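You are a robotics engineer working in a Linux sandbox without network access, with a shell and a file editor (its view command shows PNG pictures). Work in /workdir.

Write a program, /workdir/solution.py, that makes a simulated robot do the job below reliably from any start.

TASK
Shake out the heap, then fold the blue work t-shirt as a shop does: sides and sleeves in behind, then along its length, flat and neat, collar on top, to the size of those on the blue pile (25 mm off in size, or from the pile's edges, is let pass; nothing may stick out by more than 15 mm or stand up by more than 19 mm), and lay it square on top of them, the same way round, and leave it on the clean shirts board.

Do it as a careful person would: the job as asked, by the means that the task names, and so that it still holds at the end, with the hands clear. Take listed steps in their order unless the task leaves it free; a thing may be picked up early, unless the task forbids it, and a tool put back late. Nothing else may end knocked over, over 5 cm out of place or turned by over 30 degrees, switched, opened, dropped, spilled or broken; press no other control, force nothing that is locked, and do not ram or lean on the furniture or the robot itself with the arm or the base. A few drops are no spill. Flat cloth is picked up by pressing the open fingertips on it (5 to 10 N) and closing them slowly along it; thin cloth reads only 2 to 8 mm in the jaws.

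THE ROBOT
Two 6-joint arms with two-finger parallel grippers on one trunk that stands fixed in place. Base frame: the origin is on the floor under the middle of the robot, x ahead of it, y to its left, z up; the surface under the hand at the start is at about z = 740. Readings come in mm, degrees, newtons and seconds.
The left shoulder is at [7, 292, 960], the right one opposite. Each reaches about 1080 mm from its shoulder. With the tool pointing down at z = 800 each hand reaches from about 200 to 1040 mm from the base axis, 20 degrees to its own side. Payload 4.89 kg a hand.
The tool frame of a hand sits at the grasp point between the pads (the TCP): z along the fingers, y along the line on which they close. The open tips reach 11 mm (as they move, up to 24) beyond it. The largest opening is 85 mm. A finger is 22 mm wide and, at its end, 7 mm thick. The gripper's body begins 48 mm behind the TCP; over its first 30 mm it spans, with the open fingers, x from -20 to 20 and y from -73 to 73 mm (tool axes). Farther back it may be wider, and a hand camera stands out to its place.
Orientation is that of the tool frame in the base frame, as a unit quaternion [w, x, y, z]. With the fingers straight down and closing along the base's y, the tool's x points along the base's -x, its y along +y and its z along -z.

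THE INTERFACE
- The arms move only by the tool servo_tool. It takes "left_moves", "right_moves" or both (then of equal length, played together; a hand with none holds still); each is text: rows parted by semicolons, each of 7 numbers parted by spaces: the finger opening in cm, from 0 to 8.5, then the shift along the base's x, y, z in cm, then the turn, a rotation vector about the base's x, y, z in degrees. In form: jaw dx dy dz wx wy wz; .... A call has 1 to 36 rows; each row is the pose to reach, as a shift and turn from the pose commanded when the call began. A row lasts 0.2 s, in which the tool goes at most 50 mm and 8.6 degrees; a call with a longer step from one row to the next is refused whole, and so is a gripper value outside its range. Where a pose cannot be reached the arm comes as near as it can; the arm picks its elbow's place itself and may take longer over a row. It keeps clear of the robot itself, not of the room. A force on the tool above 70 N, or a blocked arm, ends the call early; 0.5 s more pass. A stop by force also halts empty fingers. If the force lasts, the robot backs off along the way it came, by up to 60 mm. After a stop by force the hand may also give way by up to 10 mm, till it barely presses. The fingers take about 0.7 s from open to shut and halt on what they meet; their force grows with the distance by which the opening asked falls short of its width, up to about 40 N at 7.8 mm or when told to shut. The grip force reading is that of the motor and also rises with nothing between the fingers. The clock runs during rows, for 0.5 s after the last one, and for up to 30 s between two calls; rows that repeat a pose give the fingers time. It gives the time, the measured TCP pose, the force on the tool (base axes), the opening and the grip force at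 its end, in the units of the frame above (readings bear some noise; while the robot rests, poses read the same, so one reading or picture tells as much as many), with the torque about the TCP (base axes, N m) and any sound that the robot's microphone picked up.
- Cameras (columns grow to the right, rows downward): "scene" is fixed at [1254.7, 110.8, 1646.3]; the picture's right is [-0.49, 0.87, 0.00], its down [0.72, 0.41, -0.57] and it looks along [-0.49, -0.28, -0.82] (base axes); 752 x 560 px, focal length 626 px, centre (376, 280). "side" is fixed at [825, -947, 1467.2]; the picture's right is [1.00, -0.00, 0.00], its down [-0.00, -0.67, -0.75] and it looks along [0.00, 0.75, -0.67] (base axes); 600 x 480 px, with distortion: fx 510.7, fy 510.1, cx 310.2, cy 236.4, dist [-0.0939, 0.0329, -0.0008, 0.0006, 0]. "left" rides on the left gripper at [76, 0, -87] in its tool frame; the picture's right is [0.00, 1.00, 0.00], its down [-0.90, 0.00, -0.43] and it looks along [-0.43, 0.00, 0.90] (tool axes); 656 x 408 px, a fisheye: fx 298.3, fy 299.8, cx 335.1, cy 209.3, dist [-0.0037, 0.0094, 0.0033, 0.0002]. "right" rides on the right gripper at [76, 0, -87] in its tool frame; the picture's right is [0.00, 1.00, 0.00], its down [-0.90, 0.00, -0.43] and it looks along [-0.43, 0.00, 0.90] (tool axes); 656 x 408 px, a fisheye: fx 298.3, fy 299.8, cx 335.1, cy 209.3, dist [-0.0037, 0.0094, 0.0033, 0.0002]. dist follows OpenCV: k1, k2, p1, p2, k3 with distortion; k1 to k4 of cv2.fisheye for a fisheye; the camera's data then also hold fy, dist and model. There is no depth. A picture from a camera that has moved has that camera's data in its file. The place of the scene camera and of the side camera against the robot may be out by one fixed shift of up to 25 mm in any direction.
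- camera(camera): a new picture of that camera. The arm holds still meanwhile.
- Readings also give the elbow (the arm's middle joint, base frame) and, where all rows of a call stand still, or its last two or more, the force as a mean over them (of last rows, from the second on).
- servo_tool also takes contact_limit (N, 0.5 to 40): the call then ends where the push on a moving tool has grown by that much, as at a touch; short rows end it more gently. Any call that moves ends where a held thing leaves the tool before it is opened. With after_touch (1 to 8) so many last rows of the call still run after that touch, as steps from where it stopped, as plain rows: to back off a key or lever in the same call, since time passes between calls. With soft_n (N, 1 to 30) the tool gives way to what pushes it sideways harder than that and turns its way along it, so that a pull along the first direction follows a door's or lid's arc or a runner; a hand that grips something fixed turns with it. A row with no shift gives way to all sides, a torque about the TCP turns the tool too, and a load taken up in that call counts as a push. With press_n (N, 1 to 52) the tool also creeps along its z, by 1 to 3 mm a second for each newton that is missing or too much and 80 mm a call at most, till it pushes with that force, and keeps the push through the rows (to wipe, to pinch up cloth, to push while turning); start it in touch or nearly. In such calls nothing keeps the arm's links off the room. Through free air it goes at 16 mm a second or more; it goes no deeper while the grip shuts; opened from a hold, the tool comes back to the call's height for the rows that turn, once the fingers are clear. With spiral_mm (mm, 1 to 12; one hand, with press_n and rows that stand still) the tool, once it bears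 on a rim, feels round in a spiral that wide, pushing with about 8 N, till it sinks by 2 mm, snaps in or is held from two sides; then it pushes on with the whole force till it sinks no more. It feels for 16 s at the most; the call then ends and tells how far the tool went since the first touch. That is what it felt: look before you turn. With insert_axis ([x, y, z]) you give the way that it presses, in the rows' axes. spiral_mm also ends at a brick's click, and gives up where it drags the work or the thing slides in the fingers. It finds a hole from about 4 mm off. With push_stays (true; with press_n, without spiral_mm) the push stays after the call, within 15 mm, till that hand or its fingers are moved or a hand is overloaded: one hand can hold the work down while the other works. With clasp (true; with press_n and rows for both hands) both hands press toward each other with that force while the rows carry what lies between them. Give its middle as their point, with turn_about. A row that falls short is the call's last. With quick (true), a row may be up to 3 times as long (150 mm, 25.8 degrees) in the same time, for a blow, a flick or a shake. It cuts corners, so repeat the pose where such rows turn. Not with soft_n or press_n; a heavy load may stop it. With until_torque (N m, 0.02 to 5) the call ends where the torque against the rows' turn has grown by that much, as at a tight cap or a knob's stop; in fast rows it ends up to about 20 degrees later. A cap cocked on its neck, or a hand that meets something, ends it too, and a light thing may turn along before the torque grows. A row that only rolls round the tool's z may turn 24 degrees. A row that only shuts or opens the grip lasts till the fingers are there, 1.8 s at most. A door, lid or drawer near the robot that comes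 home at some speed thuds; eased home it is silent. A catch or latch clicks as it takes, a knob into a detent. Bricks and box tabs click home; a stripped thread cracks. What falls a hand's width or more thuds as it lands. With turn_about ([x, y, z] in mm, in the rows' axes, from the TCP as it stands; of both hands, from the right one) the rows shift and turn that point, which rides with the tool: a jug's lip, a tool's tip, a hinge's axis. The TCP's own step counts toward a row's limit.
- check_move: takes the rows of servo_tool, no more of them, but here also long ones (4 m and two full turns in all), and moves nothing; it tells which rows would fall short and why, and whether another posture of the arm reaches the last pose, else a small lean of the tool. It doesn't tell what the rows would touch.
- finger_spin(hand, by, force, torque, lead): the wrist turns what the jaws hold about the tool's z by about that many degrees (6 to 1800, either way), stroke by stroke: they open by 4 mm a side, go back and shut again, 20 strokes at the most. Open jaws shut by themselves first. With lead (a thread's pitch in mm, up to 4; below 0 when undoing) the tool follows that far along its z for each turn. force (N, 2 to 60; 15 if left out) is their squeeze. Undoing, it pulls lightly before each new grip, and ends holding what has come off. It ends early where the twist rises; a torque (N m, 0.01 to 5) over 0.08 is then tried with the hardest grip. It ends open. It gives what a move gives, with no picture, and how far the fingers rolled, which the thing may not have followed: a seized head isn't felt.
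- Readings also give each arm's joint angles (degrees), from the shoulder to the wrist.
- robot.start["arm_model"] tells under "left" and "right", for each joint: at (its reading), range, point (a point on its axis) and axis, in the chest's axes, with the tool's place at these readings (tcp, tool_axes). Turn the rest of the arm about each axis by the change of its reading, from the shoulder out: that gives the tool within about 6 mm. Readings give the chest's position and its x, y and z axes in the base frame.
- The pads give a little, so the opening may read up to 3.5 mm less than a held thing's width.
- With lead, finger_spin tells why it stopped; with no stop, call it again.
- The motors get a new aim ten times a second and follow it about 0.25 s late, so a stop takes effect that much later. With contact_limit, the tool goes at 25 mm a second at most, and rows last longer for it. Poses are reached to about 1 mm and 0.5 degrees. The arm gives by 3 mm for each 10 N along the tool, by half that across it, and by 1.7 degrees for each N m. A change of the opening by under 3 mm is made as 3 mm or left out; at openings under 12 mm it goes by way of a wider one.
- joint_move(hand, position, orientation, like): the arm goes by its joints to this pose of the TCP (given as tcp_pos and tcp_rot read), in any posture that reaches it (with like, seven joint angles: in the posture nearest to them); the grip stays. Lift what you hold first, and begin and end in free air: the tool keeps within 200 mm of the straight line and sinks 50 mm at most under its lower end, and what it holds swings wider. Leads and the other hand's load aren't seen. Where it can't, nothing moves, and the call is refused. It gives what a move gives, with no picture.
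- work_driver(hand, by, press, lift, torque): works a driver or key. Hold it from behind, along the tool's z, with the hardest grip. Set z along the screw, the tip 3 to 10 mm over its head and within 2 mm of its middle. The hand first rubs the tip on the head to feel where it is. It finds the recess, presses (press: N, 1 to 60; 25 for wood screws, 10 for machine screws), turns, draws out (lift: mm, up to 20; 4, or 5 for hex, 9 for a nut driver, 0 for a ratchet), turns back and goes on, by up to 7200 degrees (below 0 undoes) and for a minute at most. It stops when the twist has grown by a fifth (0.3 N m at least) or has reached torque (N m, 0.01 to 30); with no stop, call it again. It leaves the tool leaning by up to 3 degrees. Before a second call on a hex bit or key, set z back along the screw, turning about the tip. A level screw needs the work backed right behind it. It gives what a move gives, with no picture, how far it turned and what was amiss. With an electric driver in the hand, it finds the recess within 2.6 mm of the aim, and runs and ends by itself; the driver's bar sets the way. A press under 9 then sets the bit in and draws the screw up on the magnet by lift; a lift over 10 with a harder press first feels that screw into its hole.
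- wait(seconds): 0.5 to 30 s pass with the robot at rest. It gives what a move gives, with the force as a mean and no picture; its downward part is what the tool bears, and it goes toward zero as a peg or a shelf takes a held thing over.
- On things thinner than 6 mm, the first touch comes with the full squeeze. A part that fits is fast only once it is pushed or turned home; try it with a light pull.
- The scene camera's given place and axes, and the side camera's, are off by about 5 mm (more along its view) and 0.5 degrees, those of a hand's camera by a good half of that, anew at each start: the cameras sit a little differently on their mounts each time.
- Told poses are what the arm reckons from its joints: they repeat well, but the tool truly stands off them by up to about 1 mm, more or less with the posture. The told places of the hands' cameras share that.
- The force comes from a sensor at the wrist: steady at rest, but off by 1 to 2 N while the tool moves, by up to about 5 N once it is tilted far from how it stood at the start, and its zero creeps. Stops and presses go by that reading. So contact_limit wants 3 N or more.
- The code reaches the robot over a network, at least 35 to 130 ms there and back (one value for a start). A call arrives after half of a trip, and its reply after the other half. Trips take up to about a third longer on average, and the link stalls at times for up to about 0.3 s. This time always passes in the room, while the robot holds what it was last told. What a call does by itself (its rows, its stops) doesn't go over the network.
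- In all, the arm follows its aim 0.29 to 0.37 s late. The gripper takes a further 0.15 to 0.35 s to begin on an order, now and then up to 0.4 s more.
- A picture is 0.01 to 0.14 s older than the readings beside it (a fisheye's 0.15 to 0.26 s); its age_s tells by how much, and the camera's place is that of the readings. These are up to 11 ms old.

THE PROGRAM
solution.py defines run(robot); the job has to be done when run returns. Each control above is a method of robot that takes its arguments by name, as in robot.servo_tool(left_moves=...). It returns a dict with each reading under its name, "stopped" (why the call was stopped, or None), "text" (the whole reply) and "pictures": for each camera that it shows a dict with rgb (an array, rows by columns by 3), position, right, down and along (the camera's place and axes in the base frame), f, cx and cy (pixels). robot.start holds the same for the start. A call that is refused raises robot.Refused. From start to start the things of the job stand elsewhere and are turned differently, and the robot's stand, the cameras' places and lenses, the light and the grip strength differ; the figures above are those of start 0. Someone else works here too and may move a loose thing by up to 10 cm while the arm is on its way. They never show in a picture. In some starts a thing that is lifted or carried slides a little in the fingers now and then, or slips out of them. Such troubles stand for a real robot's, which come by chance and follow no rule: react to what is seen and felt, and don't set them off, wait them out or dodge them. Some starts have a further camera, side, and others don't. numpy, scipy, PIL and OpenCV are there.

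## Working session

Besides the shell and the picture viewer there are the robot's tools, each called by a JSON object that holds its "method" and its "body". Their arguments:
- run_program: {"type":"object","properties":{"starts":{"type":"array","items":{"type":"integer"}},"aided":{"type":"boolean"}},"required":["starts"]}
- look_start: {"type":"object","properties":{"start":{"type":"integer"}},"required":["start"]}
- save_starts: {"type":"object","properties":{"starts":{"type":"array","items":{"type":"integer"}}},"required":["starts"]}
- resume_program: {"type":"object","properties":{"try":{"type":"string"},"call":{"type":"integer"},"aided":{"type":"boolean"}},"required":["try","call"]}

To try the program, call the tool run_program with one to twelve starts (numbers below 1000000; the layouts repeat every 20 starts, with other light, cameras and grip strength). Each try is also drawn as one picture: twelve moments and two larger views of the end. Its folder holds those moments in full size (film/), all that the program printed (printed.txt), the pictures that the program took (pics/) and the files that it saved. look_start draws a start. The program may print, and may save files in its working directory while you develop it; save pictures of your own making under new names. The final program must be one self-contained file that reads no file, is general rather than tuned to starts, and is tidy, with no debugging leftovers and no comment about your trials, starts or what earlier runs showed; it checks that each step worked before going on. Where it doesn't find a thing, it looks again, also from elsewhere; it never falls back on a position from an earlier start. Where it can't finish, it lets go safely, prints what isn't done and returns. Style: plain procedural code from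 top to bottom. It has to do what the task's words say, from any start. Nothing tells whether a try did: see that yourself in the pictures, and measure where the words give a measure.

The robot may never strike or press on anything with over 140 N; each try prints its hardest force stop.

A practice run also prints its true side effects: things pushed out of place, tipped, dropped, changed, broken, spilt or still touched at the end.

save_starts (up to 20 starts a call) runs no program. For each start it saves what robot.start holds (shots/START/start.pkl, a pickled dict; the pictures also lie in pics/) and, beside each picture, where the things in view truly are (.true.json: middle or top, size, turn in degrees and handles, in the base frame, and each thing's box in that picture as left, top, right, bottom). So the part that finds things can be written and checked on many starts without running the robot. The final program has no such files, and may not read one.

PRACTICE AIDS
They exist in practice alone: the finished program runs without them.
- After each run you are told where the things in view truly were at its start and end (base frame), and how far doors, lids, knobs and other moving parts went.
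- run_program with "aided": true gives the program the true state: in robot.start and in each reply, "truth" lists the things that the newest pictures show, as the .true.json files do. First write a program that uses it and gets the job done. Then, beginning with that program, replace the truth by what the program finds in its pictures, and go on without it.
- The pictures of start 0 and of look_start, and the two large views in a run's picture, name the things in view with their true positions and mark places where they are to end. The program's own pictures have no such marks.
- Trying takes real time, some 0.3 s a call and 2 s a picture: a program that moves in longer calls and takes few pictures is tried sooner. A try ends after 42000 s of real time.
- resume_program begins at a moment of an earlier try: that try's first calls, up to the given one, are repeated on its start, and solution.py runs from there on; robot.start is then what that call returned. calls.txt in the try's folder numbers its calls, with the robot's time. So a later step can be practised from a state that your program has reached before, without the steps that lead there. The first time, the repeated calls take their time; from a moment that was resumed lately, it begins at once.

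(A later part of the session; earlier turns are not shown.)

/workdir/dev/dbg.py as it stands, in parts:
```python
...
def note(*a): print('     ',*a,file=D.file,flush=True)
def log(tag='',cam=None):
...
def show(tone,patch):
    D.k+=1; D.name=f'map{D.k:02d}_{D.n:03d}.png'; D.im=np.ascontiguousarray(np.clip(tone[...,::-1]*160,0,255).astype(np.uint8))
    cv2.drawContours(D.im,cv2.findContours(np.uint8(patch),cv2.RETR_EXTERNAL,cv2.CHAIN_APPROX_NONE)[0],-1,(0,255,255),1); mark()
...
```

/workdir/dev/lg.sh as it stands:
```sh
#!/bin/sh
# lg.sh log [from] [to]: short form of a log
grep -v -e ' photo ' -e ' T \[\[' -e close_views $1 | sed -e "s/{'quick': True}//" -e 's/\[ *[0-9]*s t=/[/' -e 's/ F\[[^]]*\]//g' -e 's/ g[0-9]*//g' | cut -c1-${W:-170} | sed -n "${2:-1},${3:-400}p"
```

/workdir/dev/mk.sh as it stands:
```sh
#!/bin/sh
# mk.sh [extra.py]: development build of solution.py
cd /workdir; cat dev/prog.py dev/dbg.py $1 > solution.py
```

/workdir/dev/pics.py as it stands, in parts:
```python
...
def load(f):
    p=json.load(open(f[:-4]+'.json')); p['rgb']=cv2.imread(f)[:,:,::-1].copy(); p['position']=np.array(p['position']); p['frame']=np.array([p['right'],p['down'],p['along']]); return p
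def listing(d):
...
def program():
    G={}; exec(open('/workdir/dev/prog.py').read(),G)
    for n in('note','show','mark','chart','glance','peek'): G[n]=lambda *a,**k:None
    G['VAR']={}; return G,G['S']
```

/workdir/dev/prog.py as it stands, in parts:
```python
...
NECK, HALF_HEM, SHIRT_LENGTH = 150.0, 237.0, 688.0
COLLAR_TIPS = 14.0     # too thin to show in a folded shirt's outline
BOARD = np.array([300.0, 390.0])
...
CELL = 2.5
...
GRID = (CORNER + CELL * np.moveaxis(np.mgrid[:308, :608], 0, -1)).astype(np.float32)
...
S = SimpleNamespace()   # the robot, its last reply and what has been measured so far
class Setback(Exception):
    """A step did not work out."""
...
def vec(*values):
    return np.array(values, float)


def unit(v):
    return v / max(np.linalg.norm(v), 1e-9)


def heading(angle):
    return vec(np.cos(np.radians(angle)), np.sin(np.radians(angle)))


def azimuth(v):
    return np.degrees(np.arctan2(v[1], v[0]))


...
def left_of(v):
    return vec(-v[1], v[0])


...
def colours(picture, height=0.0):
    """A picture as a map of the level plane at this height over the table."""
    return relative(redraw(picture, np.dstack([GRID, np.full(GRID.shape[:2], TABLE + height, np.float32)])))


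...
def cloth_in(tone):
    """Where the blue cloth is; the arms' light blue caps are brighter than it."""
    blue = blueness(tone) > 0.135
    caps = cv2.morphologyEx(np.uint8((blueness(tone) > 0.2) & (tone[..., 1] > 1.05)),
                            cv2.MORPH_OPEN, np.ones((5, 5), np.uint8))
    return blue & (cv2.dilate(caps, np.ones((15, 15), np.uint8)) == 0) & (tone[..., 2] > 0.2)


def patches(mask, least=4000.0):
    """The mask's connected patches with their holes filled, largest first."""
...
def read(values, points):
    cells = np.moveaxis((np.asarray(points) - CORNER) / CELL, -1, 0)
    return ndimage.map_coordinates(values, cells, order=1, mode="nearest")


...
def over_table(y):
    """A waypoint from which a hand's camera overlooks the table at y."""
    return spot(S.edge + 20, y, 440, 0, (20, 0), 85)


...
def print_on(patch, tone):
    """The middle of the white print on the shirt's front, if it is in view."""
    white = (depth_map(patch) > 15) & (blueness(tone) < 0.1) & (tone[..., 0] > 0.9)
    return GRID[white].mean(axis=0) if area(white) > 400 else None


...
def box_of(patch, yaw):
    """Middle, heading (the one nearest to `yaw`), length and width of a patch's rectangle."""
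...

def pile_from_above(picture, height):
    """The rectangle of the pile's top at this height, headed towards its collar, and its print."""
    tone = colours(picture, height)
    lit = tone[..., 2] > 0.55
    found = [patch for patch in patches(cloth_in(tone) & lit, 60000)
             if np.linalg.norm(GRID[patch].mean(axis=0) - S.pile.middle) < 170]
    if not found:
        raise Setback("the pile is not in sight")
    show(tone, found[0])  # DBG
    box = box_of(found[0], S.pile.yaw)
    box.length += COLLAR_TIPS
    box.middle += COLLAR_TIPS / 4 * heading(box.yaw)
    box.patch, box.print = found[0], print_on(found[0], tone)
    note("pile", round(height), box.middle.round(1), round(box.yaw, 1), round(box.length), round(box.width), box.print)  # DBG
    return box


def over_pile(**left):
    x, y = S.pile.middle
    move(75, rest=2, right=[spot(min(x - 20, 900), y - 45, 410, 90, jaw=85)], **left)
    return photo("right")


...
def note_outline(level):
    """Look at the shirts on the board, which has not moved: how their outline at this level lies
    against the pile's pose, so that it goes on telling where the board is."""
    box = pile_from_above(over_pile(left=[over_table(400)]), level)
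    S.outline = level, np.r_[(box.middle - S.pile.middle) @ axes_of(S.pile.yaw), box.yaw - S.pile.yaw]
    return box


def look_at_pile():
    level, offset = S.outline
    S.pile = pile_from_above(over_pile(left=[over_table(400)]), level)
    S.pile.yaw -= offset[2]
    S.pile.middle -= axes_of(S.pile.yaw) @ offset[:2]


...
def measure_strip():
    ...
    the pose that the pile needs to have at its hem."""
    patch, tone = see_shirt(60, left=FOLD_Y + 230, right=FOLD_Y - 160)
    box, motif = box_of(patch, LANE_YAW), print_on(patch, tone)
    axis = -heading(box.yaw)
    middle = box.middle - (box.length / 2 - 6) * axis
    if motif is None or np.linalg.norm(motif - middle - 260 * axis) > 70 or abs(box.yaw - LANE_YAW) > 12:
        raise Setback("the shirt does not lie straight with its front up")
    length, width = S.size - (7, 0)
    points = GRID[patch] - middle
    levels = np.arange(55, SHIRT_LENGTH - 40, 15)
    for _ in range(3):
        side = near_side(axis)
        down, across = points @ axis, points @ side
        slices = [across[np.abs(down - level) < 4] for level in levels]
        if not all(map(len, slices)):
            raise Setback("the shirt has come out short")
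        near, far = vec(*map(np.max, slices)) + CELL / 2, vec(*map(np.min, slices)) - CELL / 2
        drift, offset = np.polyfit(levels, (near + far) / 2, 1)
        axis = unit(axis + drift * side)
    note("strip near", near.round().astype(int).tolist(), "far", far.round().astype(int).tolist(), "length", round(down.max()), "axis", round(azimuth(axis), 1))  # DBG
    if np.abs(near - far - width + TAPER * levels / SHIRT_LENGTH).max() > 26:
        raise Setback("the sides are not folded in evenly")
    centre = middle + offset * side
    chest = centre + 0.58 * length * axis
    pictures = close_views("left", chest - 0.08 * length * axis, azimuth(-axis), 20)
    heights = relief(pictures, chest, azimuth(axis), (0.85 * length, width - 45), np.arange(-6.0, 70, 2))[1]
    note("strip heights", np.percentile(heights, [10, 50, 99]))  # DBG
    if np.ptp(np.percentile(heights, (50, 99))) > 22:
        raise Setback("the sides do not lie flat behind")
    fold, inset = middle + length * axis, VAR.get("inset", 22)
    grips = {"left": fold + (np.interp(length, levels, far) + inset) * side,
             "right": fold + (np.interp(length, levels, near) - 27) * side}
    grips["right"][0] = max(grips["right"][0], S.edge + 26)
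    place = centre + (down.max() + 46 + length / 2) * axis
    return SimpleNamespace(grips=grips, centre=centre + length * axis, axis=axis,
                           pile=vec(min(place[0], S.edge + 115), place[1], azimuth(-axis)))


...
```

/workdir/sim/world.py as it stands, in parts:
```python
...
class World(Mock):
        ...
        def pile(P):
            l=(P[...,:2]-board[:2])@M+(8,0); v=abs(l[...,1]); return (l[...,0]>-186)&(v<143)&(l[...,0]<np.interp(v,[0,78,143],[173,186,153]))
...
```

View /workdir/v/forks.png

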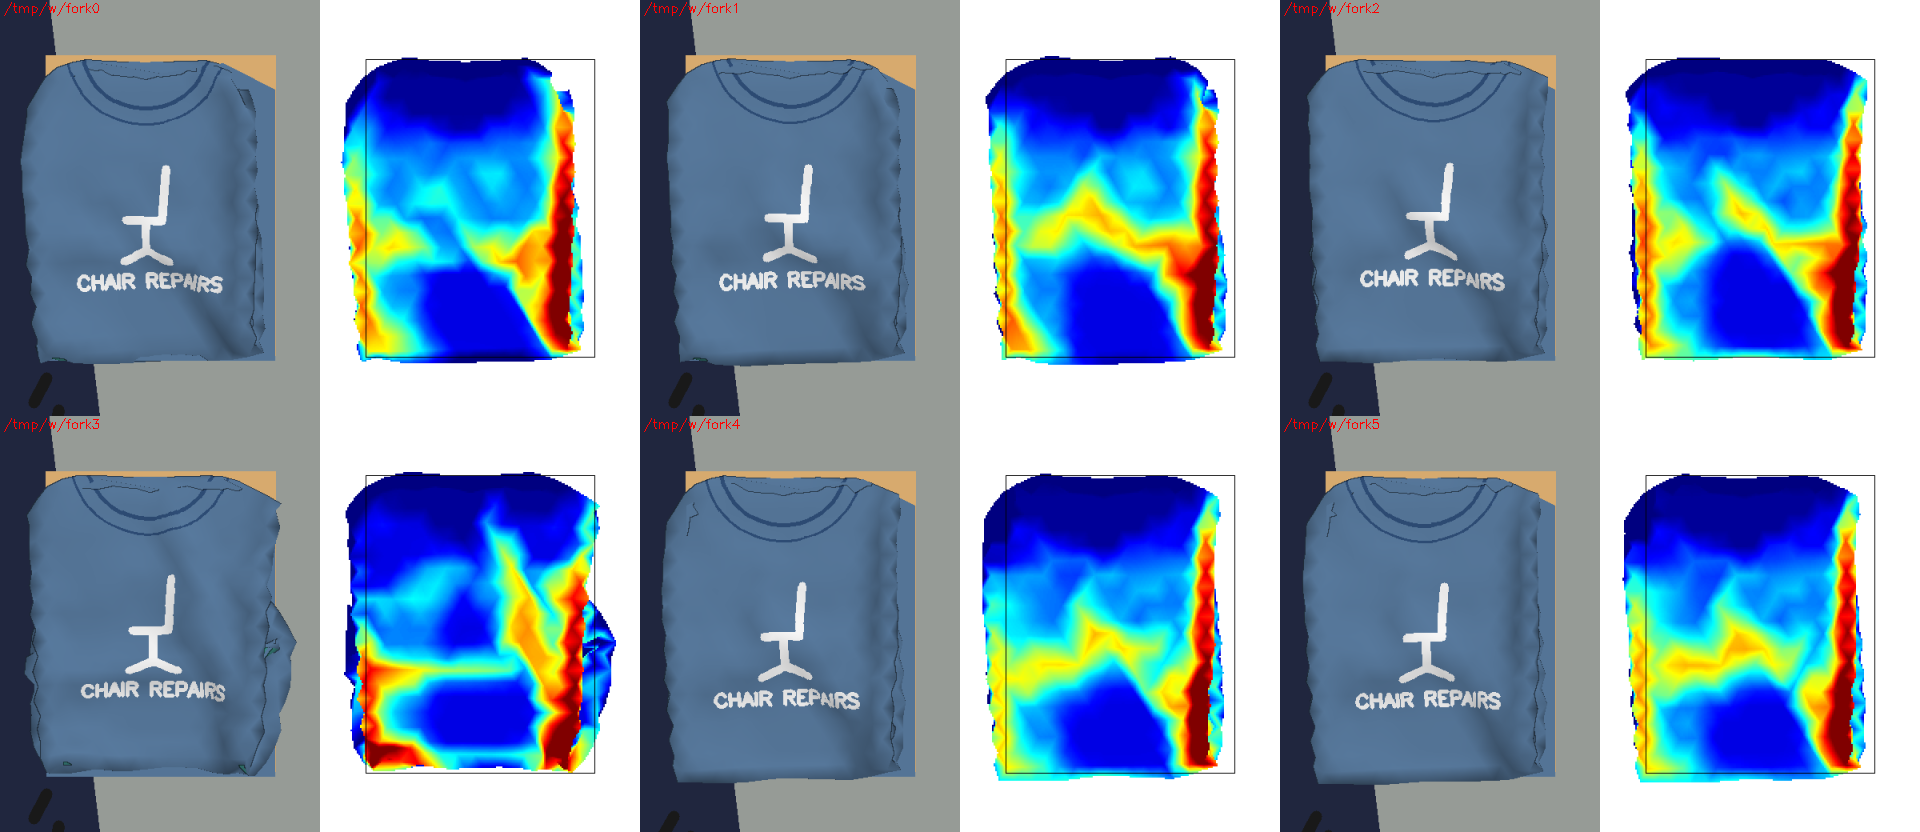

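View /workdir/v/sides.png

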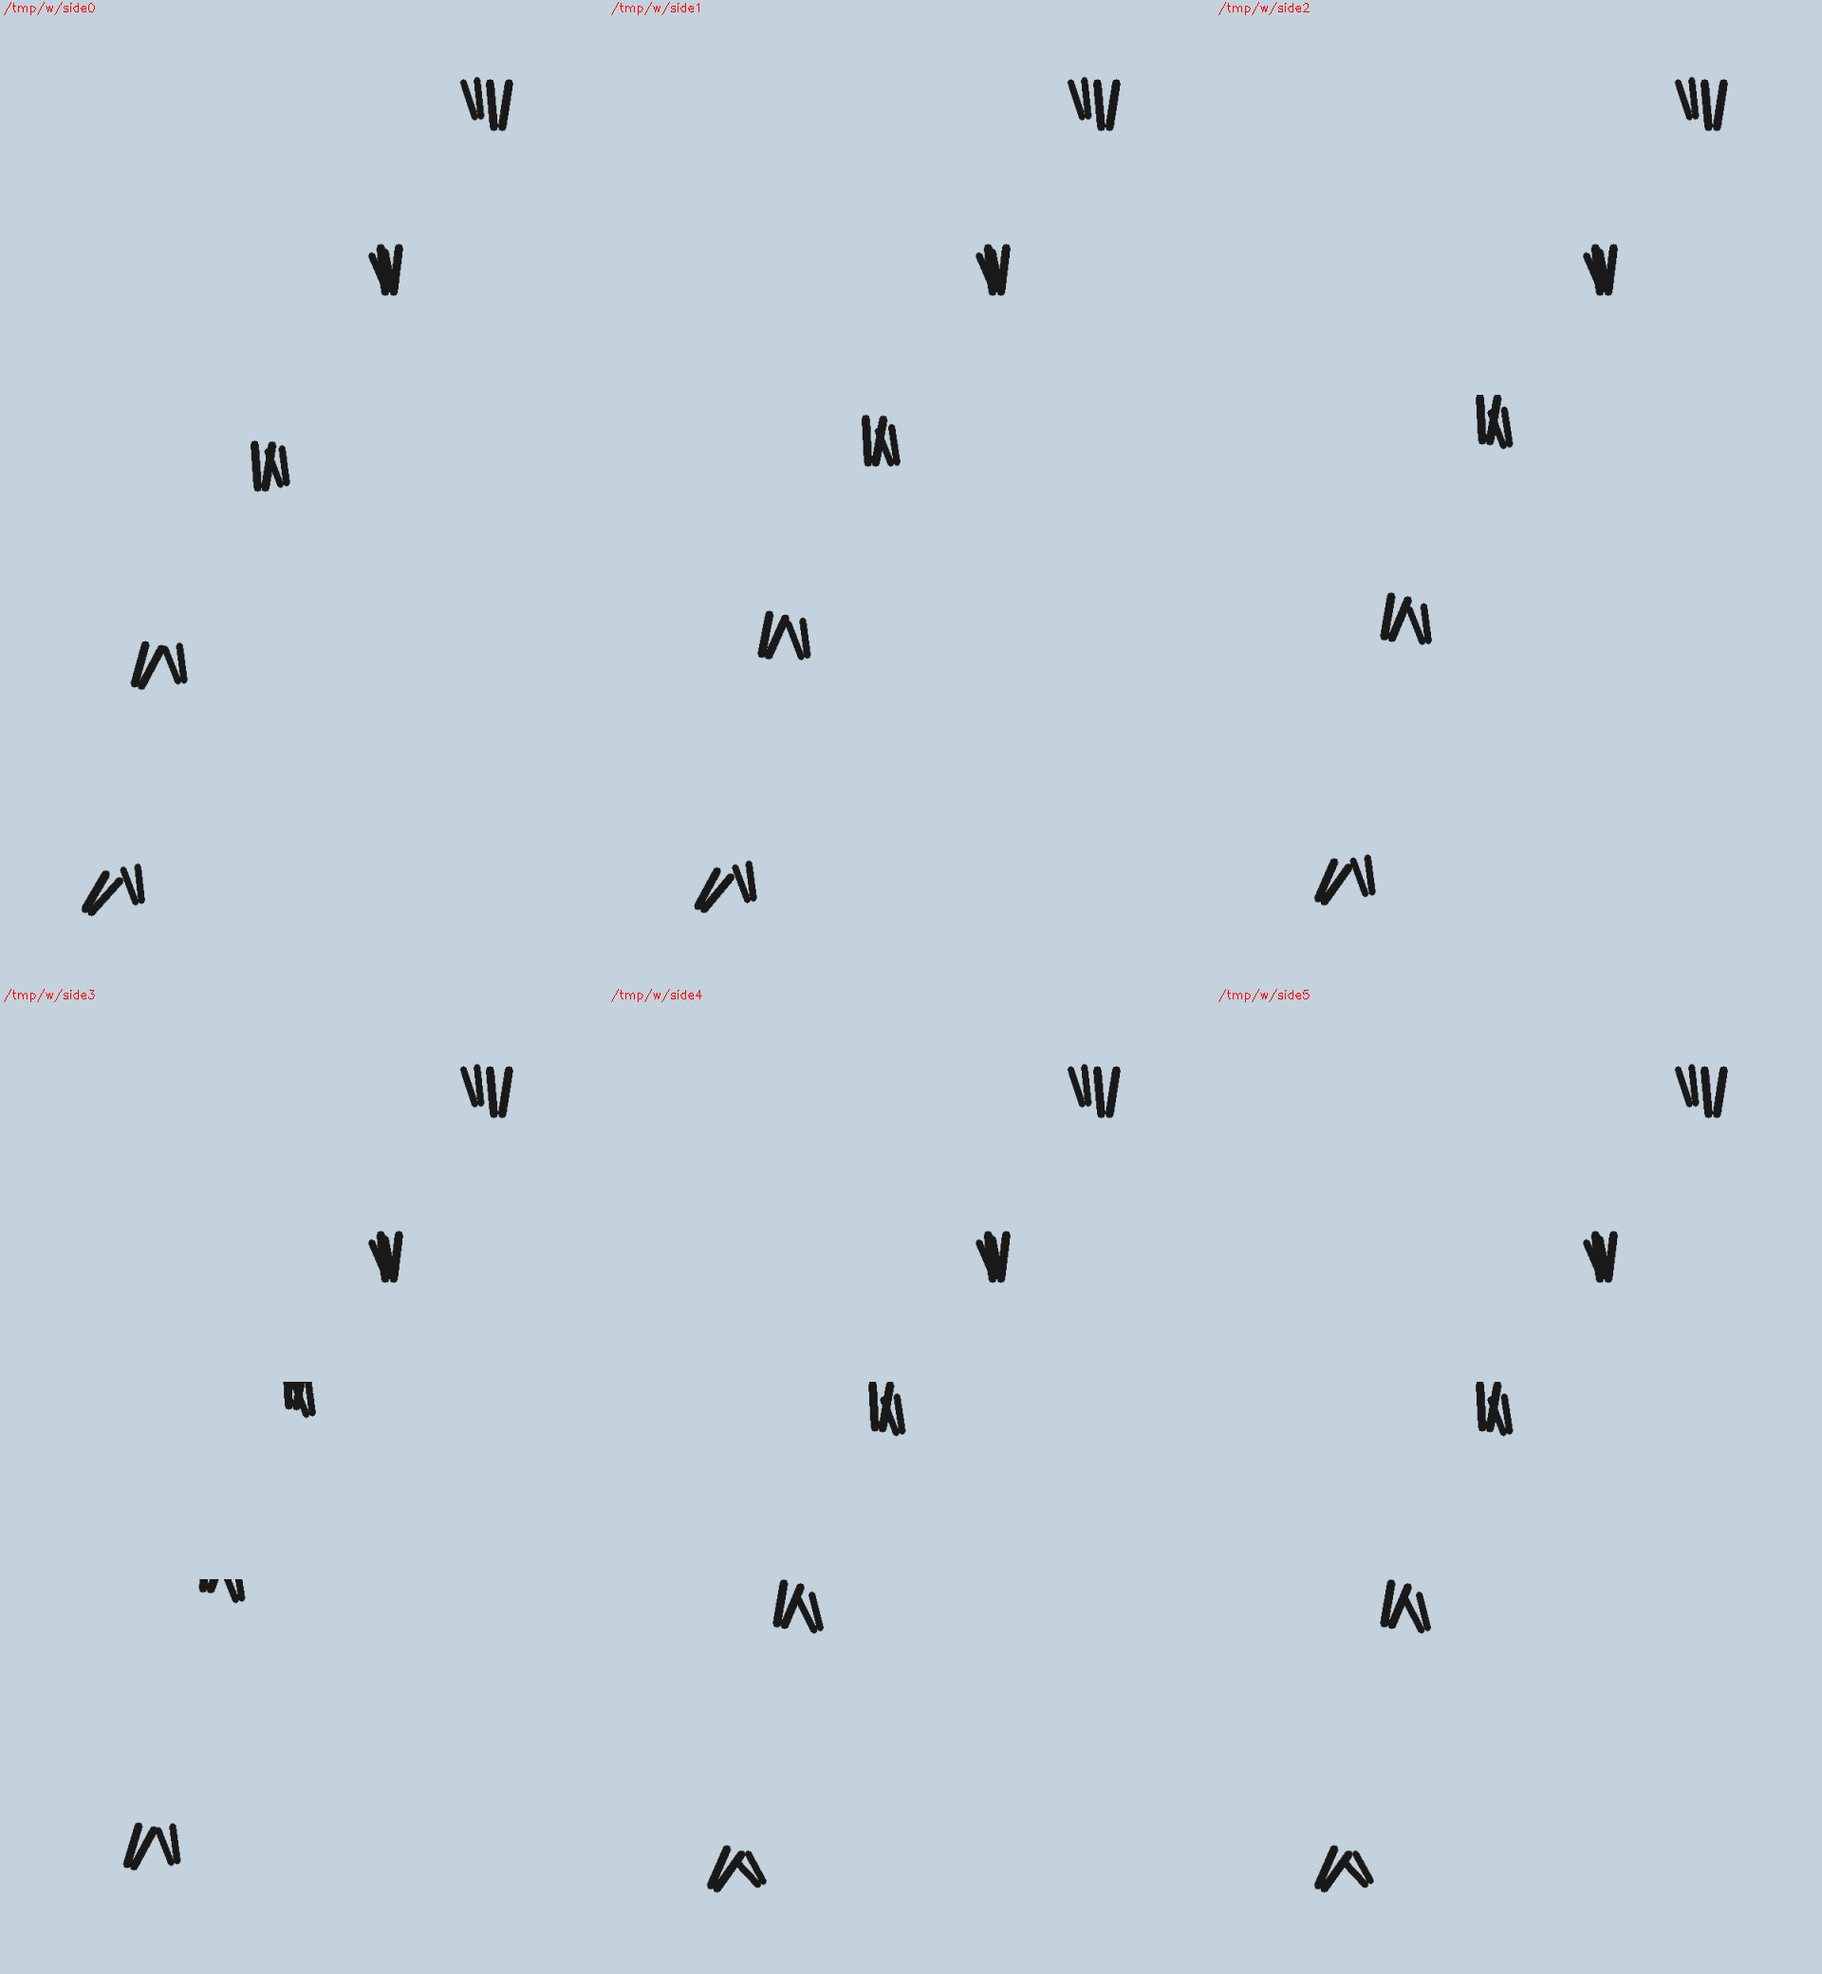

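```bash
cd /workdir; cat > dev/x11.py <<'E'
def variant(k):
    A=((24,0),(0,0),(10,30)); B=((10,30),(24,0),(10,30)); C=((0,0),(0,0),(50,0)); L=(18,45,19,20); M=(18,45,8,20)
    return dict(real=2.45*3600,reject=60,flat=12,**{
     263:dict(H=200,stops=1,pats=A), 264:dict(H=165,end=L,pats=B), 268:dict(H=130,stops=1,end=M,pats=C), 269:dict(H=200,end=L,pats=B),
     271:dict(H=165,stops=1,pats=C), 272:dict(H=130,pats=A), 274:dict(H=200,stops=1,end=M,pats=C), 278:dict(H=165,end=M,pats=A),
     266:dict(H=165,stops=1,end=L,pats=A), 277:dict(H=200,pats=B), 276:dict(H=130,stops=1,end=L,pats=B), 273:dict(H=165,pats=B)}[k])
E
sh dev/mk.sh dev/x11.py; python3 -m pyflakes solution.py 2>/dev/null | head; cp dev/prog.py dev/prog_015.py; (TAG=p timeout 570 python3 -u sim/go.py 18 a flat "dict(limit=400,reject=60,stops=1,H=165,end=(18,45,8,20),pats=((10,30),))" 2>&1 | tail -30)
```

```text
clasp gaps [18.2, 13.8]
clasp gaps [20.0, 12.0]
clasp gaps [8.3, 47.7]
clasp gaps [29.2, 26.8]
Not done: the pile is not in sight.
t 95 board [ 907. -351.   -2.] along -337.0 -4.0 across 393.0 1086.0 top 769.0 real 39
```

```bash
cd /workdir; sh dev/lg.sh /tmp/w/p_start18/log.txt | tail -42
```

```text
 21 [24.9] fold_lengthwise>fold_sides>move  l:[740,696,538,-98,9,4] w3.0 r:[609,88,521,82,7,7] w3.0
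 22 [30.8] fold_lengthwise>fold_sides>move  l:[674,705,16,-98,45,-6] w3.0 r:[611,88,16,82,45,-6] w3.0
 23 [32.1] fold_lengthwise>fold_sides>let_go  l:[642,709,48,-98,45,-6] w24.0 r:[580,92,48,82,45,-6] w24.0
 24 [34.2] measure_strip>see_shirt>move  l:[605,585,440,0,20,0] w85.0 r:[605,195,440,0,20,0] w85.0
      strip near [149, 150, 135, 131, 136, 135, 135, 138, 136, 139, 138, 138, 136, 137, 135, 135, 136, 132, 134, 133, 133, 134, 132, 135, 131, 133, 134, 132, 133, 134, 13
      strip heights [ 1.68564453  4.96539307 20.        ]
 35 [42.9] look_at_pile>over_pile>move  l:[605,400,440,0,20,0] w85.0 r:[882,-394,410,90,8,0] w85.0
      pile 41 [ 903.2 -349.7] -2.0 391 291 None
      shift [ 903. -350.   -2.] [ 793. -236.   60.] 0 61 {'left': 15.6328125, 'right': 0.5390625}
 37 [45.8] bring_board>shift_board>move  l:[856,-171,73,-92,7,-26] w0.0 r:[844,-525,72,88,1,12] w0.0
 38 [46.7] bring_board>shift_board {'contact_limit': 8} l:[856,-171,4,-92,7,-26] w0.0 r:[844,-525,3,88,1,12] w0.0
 39 [51.2] bring_board>shift_board {'turn_about': [60.11612203736229, 179.96058491251182, 0.0]} l:[629,-203,4,-30,26,-6] w0.0 r:[908,-364,3,150,-10,6] w0.0
 40 [52.9] bring_board>shift_board>move  l:[610,-192,174,-30,26,-6] w0.0 r:[927,-375,173,150,-4,7] w0.0
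 41 [55.6] look_at_pile>over_pile>move  l:[605,400,440,0,20,0] w85.0 r:[773,-281,410,90,0,0] w85.0
      pile 41 [ 794.3 -235.7] 60.0 393 293 None
      shift [ 794. -236.   60.] [ 690. -179.   83.] 1 50 {'left': 7.0078125, 'right': 0.0}
 43 [58.1] bring_board>shift_board>move  l:[866,-12,73,-120,-6,-17] w0.0 r:[644,-396,72,60,6,10] w0.0
 44 [59.0] bring_board>shift_board {'contact_limit': 8} l:[866,-12,3,-120,-6,-17] w0.0 r:[644,-396,3,60,6,10] w0.0
 45 [61.3] bring_board>shift_board {'turn_about': [152.64433123634842, 164.73449568803682, 0.0]} l:[667,36,3,-97,1,-18] w0.0 r:[615,-373,3,83,2,12] w0.0
 46 [63.0] bring_board>shift_board>move  l:[670,58,173,-97,1,-18] w0.0 r:[612,-395,173,83,2,12] w0.0
 47 [65.1] look_at_pile>over_pile>move  l:[605,400,440,0,20,0] w85.0 r:[670,-224,410,90,0,0] w85.0
      pile 41 [ 690.6 -178.6] 82.8 392 294 None
 49 [67.0] nb2>nudge_board>move  l:[605,400,440,0,20,0] w85.0 r:[664,-391,63,83,2,12] w0.0
 50 [68.9] nb2>nudge_board>move  l:[605,400,440,0,20,0] w85.0 r:[669,-351,3,83,2,12] w0.0
 51 [70.6] nb2>nudge_board>move  l:[605,400,440,0,20,0] w85.0 r:[667,-363,173,83,2,12] w0.0
 52 [72.3] look_at_pile>over_pile>move  l:[605,400,440,0,20,0] w85.0 r:[671,-224,410,90,0,0] w85.0
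      shift [ 691. -179.   83.] [ 793. -236.   60.] 1 51 {'left': 5.9296875, 'right': 0.0}
 54 [74.6] bring_board>shift_board>move  l:[670,68,72,-97,1,-17] w0.0 r:[611,-396,72,83,2,12] w0.0
 55 [75.5] bring_board>shift_board {'contact_limit': 8} l:[670,68,3,-97,1,-17] w0.0 r:[611,-396,3,83,2,12] w0.0
 56 [77.8] bring_board>shift_board {'turn_about': [79.77178497022089, 222.71082600147327, 0.0]} l:[866,-8,3,-120,-6,-16] w0.0 r:[660,-365,3,60,6,10] w0.0
 57 [79.5] bring_board>shift_board>move  l:[883,21,173,-120,-2,-18] w0.0 r:[643,-394,173,60,6,10] w0.0
 58 [82.0] look_at_pile>over_pile>move  l:[605,400,440,0,20,0] w85.0 r:[773,-281,410,90,0,0] w85.0
      pile 41 [ 804.3 -214.8] 59.9 393 292 None
      shift [ 804. -215.   60.] [ 903. -350.   -2.] 0 84 {'left': 10.2421875, 'right': 0.5390625}
 60 [84.9] bring_board>shift_board>move  l:[603,-186,73,-30,21,-6] w0.0 r:[930,-375,72,150,-7,7] w0.0
 61 [85.8] bring_board>shift_board {'contact_limit': 8} l:[603,-186,4,-30,21,-6] w0.0 r:[930,-375,3,150,-7,7] w0.0
 62 [90.3] bring_board>shift_board {'turn_about': [-128.50467690152652, 163.22502325653736, 0.0]} l:[833,-187,4,-92,4,-21] w0.0 r:[822,-509,3,88,2,10] w0.0
 63 [92.0] bring_board>shift_board>move  l:[834,-153,174,-92,5,-21] w0.0 r:[820,-543,173,88,2,10] w0.0
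 64 [94.7] look_at_pile>over_pile>move  l:[605,400,440,0,20,0] w85.0 r:[883,-395,410,90,8,0] w85.0
      pile 41 [ 901.8 -348.5] -2.1 390 290 None
      NOT DONE the pile is not in sight
      end 22:52:38 cpu 38.6
```

View /workdir/v/p.png

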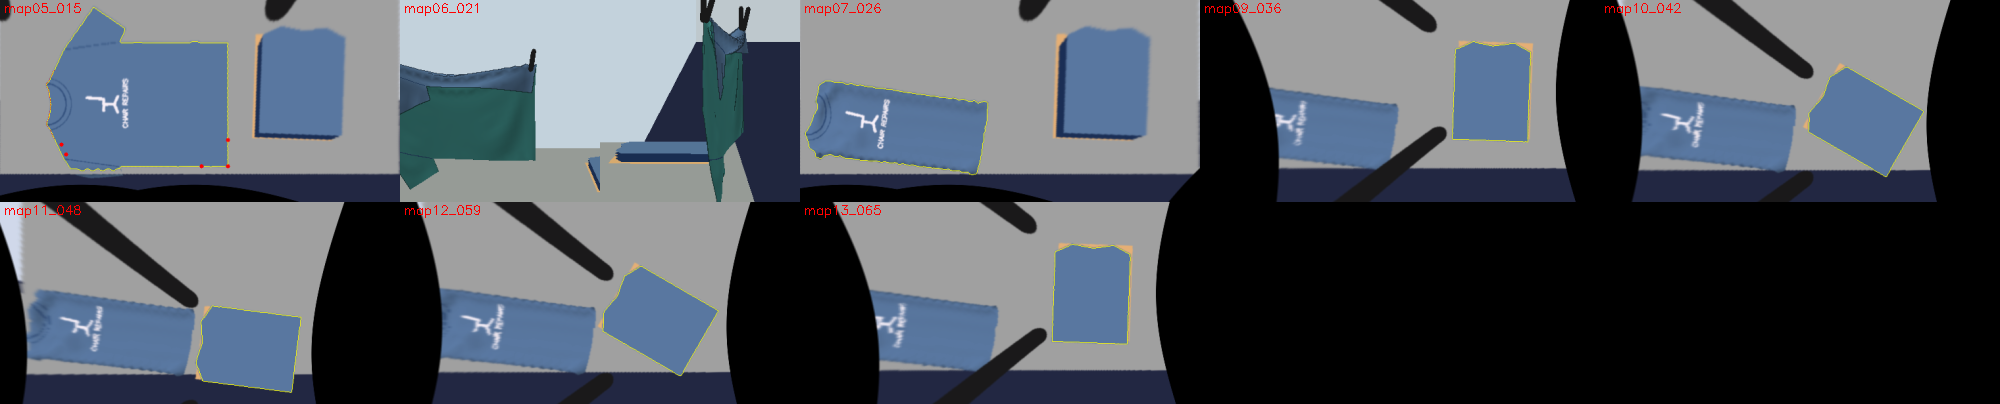

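```bash
cd /workdir; python3 - <<'E'
p=open('dev/prog.py').read()
a=p.index('def pile_from_above'); b=p.index('def over_pile')
p=p[:a]+'''def pile_from_above(picture, height, length=None):
    """The rectangle of the pile's top at this height, headed towards its collar, and its print.
    It is measured from the fold end, for at the other one the shirt on the table may adjoin."""
    tone = colours(picture, height)
    near = np.linalg.norm(GRID - S.pile.middle, axis=-1) < 140
    found = [patch for patch in patches(cloth_in(tone) & (tone[..., 2] > 0.55), 60000)
             if patch[near].mean() > 0.45]
    if not found:
        raise Setback("the pile is not in sight")
    patch = found[0]
    show(tone, patch)  # DBG
    box = box_of(patch & ((GRID - S.pile.middle) @ heading(S.pile.yaw) < 130), S.pile.yaw)
    end = box.middle - (box.length / 2 + 3.5) * heading(box.yaw)
    box.length = length or ((GRID[patch] - end) @ heading(box.yaw)).max() + COLLAR_TIPS
    box.middle = end + box.length / 2 * heading(box.yaw)
    box.patch, box.print = patch, print_on(patch, tone)
    note("pile", round(height), box.middle.round(1), round(box.yaw, 1), round(box.length), round(box.width), box.print)  # DBG
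    return box


'''+p[b:]
p=p.replace("COLLAR_TIPS = 14.0 ","COLLAR_TIPS = 11.0 ")
p=p.replace("box = pile_from_above(over_pile(left=[over_table(400)]), level)","box = pile_from_above(over_pile(left=[over_table(400)]), level, S.size[0])")
p=p.replace("S.pile = pile_from_above(over_pile(left=[over_table(400)]), level)","S.pile = pile_from_above(over_pile(left=[over_table(400)]), level, S.size[0])")
open('dev/prog.py','w').write(p)
E
cat dev/pics.py; grep -n "pile " runs/014_start24[01]/log.txt | head -20; ls /tmp/*.py
```

```text
"""pics.py: the saved pictures of a run, each with the log line of the move before it"""
import glob,json,re,cv2,numpy as np
def load(f):
    p=json.load(open(f[:-4]+'.json')); p['rgb']=cv2.imread(f)[:,:,::-1].copy(); p['position']=np.array(p['position']); p['frame']=np.array([p['right'],p['down'],p['along']]); return p
def listing(d):
    F=[f for f in sorted(glob.glob(d+'/pics/*.png')) if '/000_' not in f]; out=[]; last=''; it=iter(F)
    for l in open(d+'/log.txt'):
        m=re.match(r'\s*(\d+) photo (\w+)',l)
        if m:
            f=next(it,None)
            if f is None: break
            assert f.endswith(m[2]+'.png'),(f,l); out.append((int(m[1]),last,f))
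        elif re.match(r'\s*\d+ \[',l): last=l.split('] ')[1].split(' ')[0]
    return out
def program():
    G={}; exec(open('/workdir/dev/prog.py').read(),G)
    for n in('note','show','mark','chart','glance','peek'): G[n]=lambda *a,**k:None
    G['VAR']={}; return G,G['S']
runs/014_start240/log.txt:8:      pile 35 [ 936.  -375.7] 16.4 369 284 [ 868.83484 -393.5642 ]
runs/014_start240/log.txt:21:      pile 31 [ 936.6 -375.5] 16.7 372 286 [ 868.93567 -392.5453 ]
runs/014_start240/log.txt:170:      pile 31 [ 935.7 -375.9] 16.4 371 286 [ 867.5271  -394.58032]
runs/014_start240/log.txt:180:      pile 31 [ 801.4 -230.1] 59.4 372 289 [ 753.33466 -286.69772]
runs/014_start240/log.txt:190:      pile 31 [ 706.5 -190.5] 83.7 371 290 [ 687.58   -254.3032]
runs/014_start240/log.txt:197:      pile 31 [ 709.1 -164.7] 83.7 370 290 [ 692.0119  -229.66045]
runs/014_start240/log.txt:262:      pile 61 [ 704.3 -160.7] 84.2 388 295 [ 706.2477  -211.00375]
runs/014_start240/log.txt:288:      pile 31 [ 924.2 -369.1] 16.6 374 286 [ 855.55304 -392.16278]
runs/014_start241/log.txt:8:      pile 35 [ 877.3 -364.1] -12.1 372 285 [ 807.3698  -346.14902]
runs/014_start241/log.txt:21:      pile 37 [ 876.7 -363.6] -12.3 369 284 [ 808.08215 -346.7825 ]
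runs/014_start241/log.txt:216:      pile 37 [ 876.6 -364.1] -12.3 369 284 [ 807.06195 -347.15488]
runs/014_start241/log.txt:226:      pile 37 [ 809.6 -253.5] 48.8 369 286 [ 754.82263 -300.7179 ]
runs/014_start241/log.txt:236:      pile 37 [ 792.8 -235.1] 60.3 368 287 [ 747.0143  -287.31284]
runs/014_start241/log.txt:246:      pile 37 [ 679.  -199.9] 80.9 369 288 [ 659.10846 -262.3943 ]
runs/014_start241/log.txt:253:      pile 37 [ 681.7 -181.6] 80.9 368 287 [ 662.9708  -246.61667]
runs/014_start241/log.txt:318:      pile 65 [ 671.6 -183.6] 82.8 380 298 [ 640.3118  -249.14241]
runs/014_start241/log.txt:350:      pile 37 [ 866.9 -365.9] -11.3 370 284 [ 797.2253  -349.69324]
/tmp/b1.py
/tmp/b2.py
/tmp/b3.py
/tmp/c1.py
/tmp/c2.py
/tmp/c3.py
/tmp/edit1.py
/tmp/heap.py
/tmp/k1.py
/tmp/ld.py
/tmp/mkheap.py
/tmp/mp.py
/tmp/new1.py
/tmp/ps.py
/tmp/r.py
/tmp/r1.py
/tmp/r2.py
/tmp/r3.py
/tmp/r4.py
/tmp/s1.py
/tmp/s2.py
/tmp/s3.py
/tmp/st.py
/tmp/t1.py
/tmp/t2.py
/tmp/t3.py
/tmp/t4.py
/tmp/t5.py
/tmp/t6.py
/tmp/tj.py
/tmp/u.py
/tmp/v1.py
/tmp/v2.py
/tmp/v3.py
/tmp/v4.py
```

```bash
cd /workdir; cat > /tmp/pp.py <<'E'
import sys,glob,re; sys.path.insert(0,'/workdir/dev')
from pics import *
G,S=program()
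for d in sorted(glob.glob('/workdir/runs/014_*'))[:12]:
    try: L={n:f for n,w,f in listing(d)}
    except Exception as e: print(d,e); continue
    n=None; out=[]; length=None; prev=None
    for l in open(d+'/log.txt'):
        m=re.match(r'\s*(\d+) photo right',l)
        if m: n=int(m[1]); prev=prev if prev and prev[1] else None
        if re.match(r'\s*\d+ \[',l) and 'over_pile' in l: want=True
        if m and globals().get('want'): pic=n; want=False
        m=re.match(r'\s+pile (\d+) \[\s*(\S+)\s+(\S+)\s*\] (\S+) (\d+) (\d+)',l)
        if m and pic in L:
            h,x,y,a,ln,w=map(float,m.groups())
            S.pile=G['SimpleNamespace'](middle=np.array([x+9,y-12]),yaw=a+3)
            b=G['pile_from_above'](load(L[pic]),h,length if len(out)>1 else None)
            if len(out)<2: length=b.length
            dd=(b.middle-(x,y))@G['axes_of'](a)
            out.append(f'({dd[0]:.0f},{dd[1]:.0f},{b.yaw-a:.1f},L{b.length-ln:.0f})')
    print(d[-3:],*out)
E
python3 /tmp/pp.py
```

```text
240 (0,-1,0.6,L1) (-0,-1,0.4,L-0) (-0,-2,1.0,L1) (-0,-1,1.0,L-0) (-0,-1,0.8,L1) (0,-1,0.9,L2) (-7,-4,2.1,L-16) (-1,-4,1.8,L-2)
241 (-0,0,0.0,L0) (0,-1,0.5,L1) (0,-1,0.5,L1) (-0,-2,1.3,L1) (1,-1,0.4,L2) (-0,-2,1.6,L1) (1,-2,1.4,L2) (-5,-0,0.0,L-10) (-0,0,-0.0,L0)
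242 (-0,-1,0.7,L0) (-0,-1,0.7,L0) (-0,-1,0.6,L0) (1,-1,0.6,L2) (0,-2,1.2,L1) (1,-2,1.5,L3) (-14,-0,-0.2,L-26) (-1,-3,1.7,L-1)
245 (-0,-1,0.8,L1) (0,-2,1.1,L2)
246 (0,-1,0.6,L1) (0,-1,0.6,L1) (0,-1,0.6,L2) (0,-0,0.5,L1) (1,-2,1.4,L3) (1,-2,1.4,L4) (-16,0,-0.0,L-31)
247 (-0,-1,0.4,L-0) (0,-1,0.7,L1) (1,-1,0.5,L2) (1,-2,0.8,L2) (1,-1,0.6,L2) (2,-1,0.4,L3) (2,-2,1.3,L3) (-9,-0,0.0,L-17) (-21,0,0.0,L-42)
250 (-0,0,-0.0,L0) (-0,0,-0.0,L0)
253 (-0,-2,1.0,L1) (-0,-0,-0.0,L0) (1,-1,0.7,L2) (0,-1,0.7,L1) (0,-1,0.7,L1) (0,-3,2.0,L2) (1,-3,2.0,L3) (-8,-0,-0.0,L-16) (-22,-1,0.4,L-42) (-21,-2,0.7,L-39)
255 (-0,-3,1.7,L-0) (0,-1,0.8,L1) (0,-1,0.6,L2) (0,-0,0.4,L1) (1,-2,1.4,L3) (0,-2,1.6,L3) (-4,1,0.2,L-8) (-0,-1,0.5,L1)
256 (-0,-1,0.8,L0) (0,-1,0.4,L1) (-0,-1,0.5,L1) (-1,-1,0.9,L-1) (-0,-2,1.3,L1) (1,-2,1.4,L2) (1,0,0.4,L1) (-19,0,-0.0,L-37)
257 (0,-1,0.4,L1) (0,-0,0.2,L0) (0,-0,0.2,L0) (0,-2,1.2,L1) (-0,-1,0.8,L0) (0,-2,1.2,L2) (1,-2,1.2,L3) (-2,-0,-0.0,L-5) (-8,-5,2.6,L-7) (-6,-6,3.0,L-3)
259 (-0,-3,1.5,L1) (-0,-3,1.5,L1) (0,-1,0.6,L1) (1,-1,0.8,L2) (1,-2,1.0,L3) (1,-1,0.7,L3) (1,-2,1.4,L4) (-10,-0,0.0,L-20) (-24,0,-0.0,L-49)
```

```bash
cd /workdir; python3 - <<'E'
p=open('dev/prog.py').read()
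p=p.replace('''def pile_from_above(''','''def follow(patch, origin, axis, levels):
    """Slice a patch across at these distances from an origin. Returns the direction and offset of
    the line through the slices' middles, and their ends to the left and right of it."""
    points = GRID[patch] - origin
    for _ in range(3):
        slices = [points[np.abs(points @ axis - level) < 4] @ left_of(axis) for level in levels]
        if not all(map(len, slices)):
            raise Setback("a shirt's outline is too short")
        left, right = vec(*map(np.max, slices)) + CELL / 2, vec(*map(np.min, slices)) - CELL / 2
        drift, offset = np.polyfit(levels, (left + right) / 2, 1)
        axis = unit(axis + drift * left_of(axis))
    return axis, offset, left, right


def pile_from_above(''')
a=p.index("    box = box_of(patch & ((GRID - S.pile.middle)"); b=p.index("    box.patch, box.print")
p=p[:a]+'''    box = box_of(patch & ((GRID - S.pile.middle) @ heading(S.pile.yaw) < 130), S.pile.yaw)
    end = box.middle - box.length / 2 * heading(box.yaw)
    axis, offset, left, right = follow(patch, end, heading(box.yaw), np.arange(45, 290, 10))
    along = (GRID[patch] - end) @ axis
    box.yaw, box.width = azimuth(axis), np.median(left - right)
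    box.length = length or np.ptp(along) + 1 + COLLAR_TIPS
    box.middle = end + offset * left_of(axis) + (along.min() - 4 + box.length / 2) * axis
'''+p[b:]
p=p.replace("COLLAR_TIPS = 11.0 ","COLLAR_TIPS = 14.0 ")
a=p.index("    points = GRID[patch] - middle\n    levels"); b=p.index('    note("strip near"')
p=p[:a]+'''    levels = np.arange(55, SHIRT_LENGTH - 40, 15)
    axis, offset, far, near = follow(patch, middle, axis, levels)
    side, down = left_of(axis), (GRID[patch] - middle) @ axis
'''+p[b:]
p=p.replace("np.abs(near - far - width","np.abs(far - near - width")
p=p.replace('(np.interp(length, levels, far) + inset) * side','(np.interp(length, levels, far) - inset) * side').replace('(np.interp(length, levels, near) - 27) * side','(np.interp(length, levels, near) + 27) * side')
open('dev/prog.py','w').write(p)
E
sed -n '/^def measure_strip/,/^def fold_onto/p' dev/prog.py; sed -i 's/out.append(f.*/out.append(f"({dd[0]:.0f},{dd[1]:.0f},{b.yaw-a:.1f},L{b.length-ln:.0f},W{b.width-w:.0f})")/' /tmp/pp.py; python3 /tmp/pp.py
```

```text
def measure_strip():
    """Check the shirt with its sides folded in. Returns the grips for the fold across it and
    the pose that the pile needs to have at its hem."""
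    patch, tone = see_shirt(60, left=FOLD_Y + 230, right=FOLD_Y - 160)
    box, motif = box_of(patch, LANE_YAW), print_on(patch, tone)
    axis = -heading(box.yaw)
    middle = box.middle - (box.length / 2 - 6) * axis
    if motif is None or np.linalg.norm(motif - middle - 260 * axis) > 70 or abs(box.yaw - LANE_YAW) > 12:
        raise Setback("the shirt does not lie straight with its front up")
    length, width = S.size - (7, 0)
    levels = np.arange(55, SHIRT_LENGTH - 40, 15)
    axis, offset, far, near = follow(patch, middle, axis, levels)
    side, down = left_of(axis), (GRID[patch] - middle) @ axis
    note("strip near", near.round().astype(int).tolist(), "far", far.round().astype(int).tolist(), "length", round(down.max()), "axis", round(azimuth(axis), 1))  # DBG
    if np.abs(far - near - width + TAPER * levels / SHIRT_LENGTH).max() > 26:
        raise Setback("the sides are not folded in evenly")
    centre = middle + offset * side
    chest = centre + 0.58 * length * axis
    pictures = close_views("left", chest - 0.08 * length * axis, azimuth(-axis), 20)
    heights = relief(pictures, chest, azimuth(axis), (0.85 * length, width - 45), np.arange(-6.0, 70, 2))[1]
    note("strip heights", np.percentile(heights, [10, 50, 99]))  # DBG
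    if np.ptp(np.percentile(heights, (50, 99))) > 22:
        raise Setback("the sides do not lie flat behind")
    fold, inset = middle + length * axis, VAR.get("inset", 22)
    grips = {"left": fold + (np.interp(length, levels, far) - inset) * side,
             "right": fold + (np.interp(length, levels, near) + 27) * side}
    grips["right"][0] = max(grips["right"][0], S.edge + 26)
    place = centre + (down.max() + 46 + length / 2) * axis
    return SimpleNamespace(grips=grips, centre=centre + length * axis, axis=axis,
                           pile=vec(min(place[0], S.edge + 115), place[1], azimuth(-axis)))


def fold_onto_pile(strip):
240 (0,1,-0.2,L0,W-10) (0,2,-0.5,L0,W-9) (1,1,-0.1,L1,W-10) (1,3,-0.4,L0,W-14) (1,3,-0.8,L1,W-17) (2,3,-0.8,L2,W-17) (-8,-1,-0.6,L-16,W-15) (-1,-1,0.9,L-2,W-10)
241 (0,1,-0.6,L1,W-10) (0,1,-0.4,L0,W-9) (0,1,-0.3,L0,W-9) (0,2,-0.1,L0,W-13) (1,3,-1.0,L1,W-14) (0,2,-0.2,L0,W-16) (1,2,-0.4,L1,W-15) (-9,5,-1.6,L-11,W-16) (-0,1,-0.5,L-1,W-9)
242 (0,1,-0.3,L0,W-10) (0,1,-0.3,L0,W-10) (0,1,-0.2,L0,W-10) (1,3,-0.8,L2,W-13) (1,2,-0.3,L1,W-16) (2,2,-0.2,L3,W-16) (-12,-1,0.4,L-26,W-12) (-1,-1,0.8,L-1,W-10)
245 (0,1,-0.1,L-0,W-9) (0,-0,0.3,L1,W-9)
246 (0,1,-0.1,L-0,W-10) (0,1,-0.2,L-0,W-9) (0,1,-0.1,L1,W-10) (-0,3,-1.1,L-0,W-12) (1,1,-0.2,L2,W-15) (1,1,-0.1,L3,W-14) (-16,2,0.1,L-32,W-15)
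247 (0,1,-0.5,L0,W-9) (0,1,-0.2,L0,W-8) (1,0,-0.1,L1,W-9) (1,2,-0.3,L1,W-12) (1,3,-0.9,L1,W-16) (1,2,-0.4,L2,W-15) (1,1,-0.4,L2,W-16) (-12,3,-1.2,L-18,W-13) (-22,-1,-0.1,L-43,W-7)
250 (1,2,-0.8,L1,W-10) (1,2,-0.8,L1,W-10)
253 (-0,-0,0.1,L-0,W-9) (0,1,-0.4,L0,W-8) (1,1,-0.4,L2,W-9) (1,2,-0.4,L1,W-12) (1,3,-0.8,L1,W-14) (1,1,0.2,L2,W-17) (2,1,0.2,L3,W-17) (-8,-1,0.1,L-16,W-2) (-22,-3,0.7,L-42,W-10) (-20,-4,0.1,L-39,W-10)
255 (-1,-1,0.8,L-1,W-8) (0,1,-0.0,L-0,W-9) (0,1,-0.2,L1,W-8) (1,3,-1.0,L-0,W-13) (1,2,-0.3,L2,W-16) (1,1,0.1,L2,W-15) (-4,-0,0.5,L-9,W-4) (-0,1,-0.3,L-0,W-10)
256 (0,1,-0.2,L0,W-9) (1,1,-0.6,L1,W-10) (1,1,-0.5,L1,W-9) (-0,3,-0.7,L-1,W-14) (1,2,-0.5,L1,W-15) (1,2,-0.5,L2,W-16) (-1,-4,-1.0,L1,W-9) (-18,-2,-0.2,L-37,W-8)
257 (0,1,-0.4,L0,W-9) (1,2,-0.6,L0,W-9) (0,1,-0.7,L0,W-8) (1,1,-0.1,L1,W-11) (1,2,-0.5,L0,W-13) (1,2,-0.4,L2,W-14) (2,2,-0.4,L3,W-15) (-3,1,-0.8,L-5,W-9) (-3,-2,-0.2,L-7,W-36) (-3,-5,1.4,L-3,W-37)
259 (-0,-1,0.5,L-0,W-8) (-0,-1,0.5,L-0,W-8) (0,1,-0.5,L-0,W-11) (0,2,-0.5,L1,W-14) (1,2,-0.4,L2,W-14) (2,2,-0.5,L2,W-16) (1,2,-0.4,L3,W-16) (-12,-1,-0.3,L-21,W-4) (-24,-1,0.3,L-50,W-4)
```

```bash
cd /workdir; python3 - <<'E'
import cv2,glob,numpy as np
o=[]
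for f in sorted(glob.glob('runs/014_start240/map*'))[:3]+sorted(glob.glob('runs/014_start240/map*'))[-5:-2]:
    im=cv2.imread(f); print(f,im.shape); o.append(cv2.resize(im[40:300,300:560],None,fx=2.4,fy=2.4,interpolation=cv2.INTER_CUBIC))
cv2.imwrite('v/a.png',np.vstack([np.hstack(o[:3]),np.hstack(o[3:])]))
E
```

```text
runs/014_start240/map01_002.png (308, 608, 3)
runs/014_start240/map02_004.png (308, 608, 3)
runs/014_start240/map04_012.png (308, 608, 3)
runs/014_start240/map23_187.png (308, 608, 3)
runs/014_start240/map24_190.png (308, 608, 3)
runs/014_start240/map30_222.png (308, 608, 3)
```

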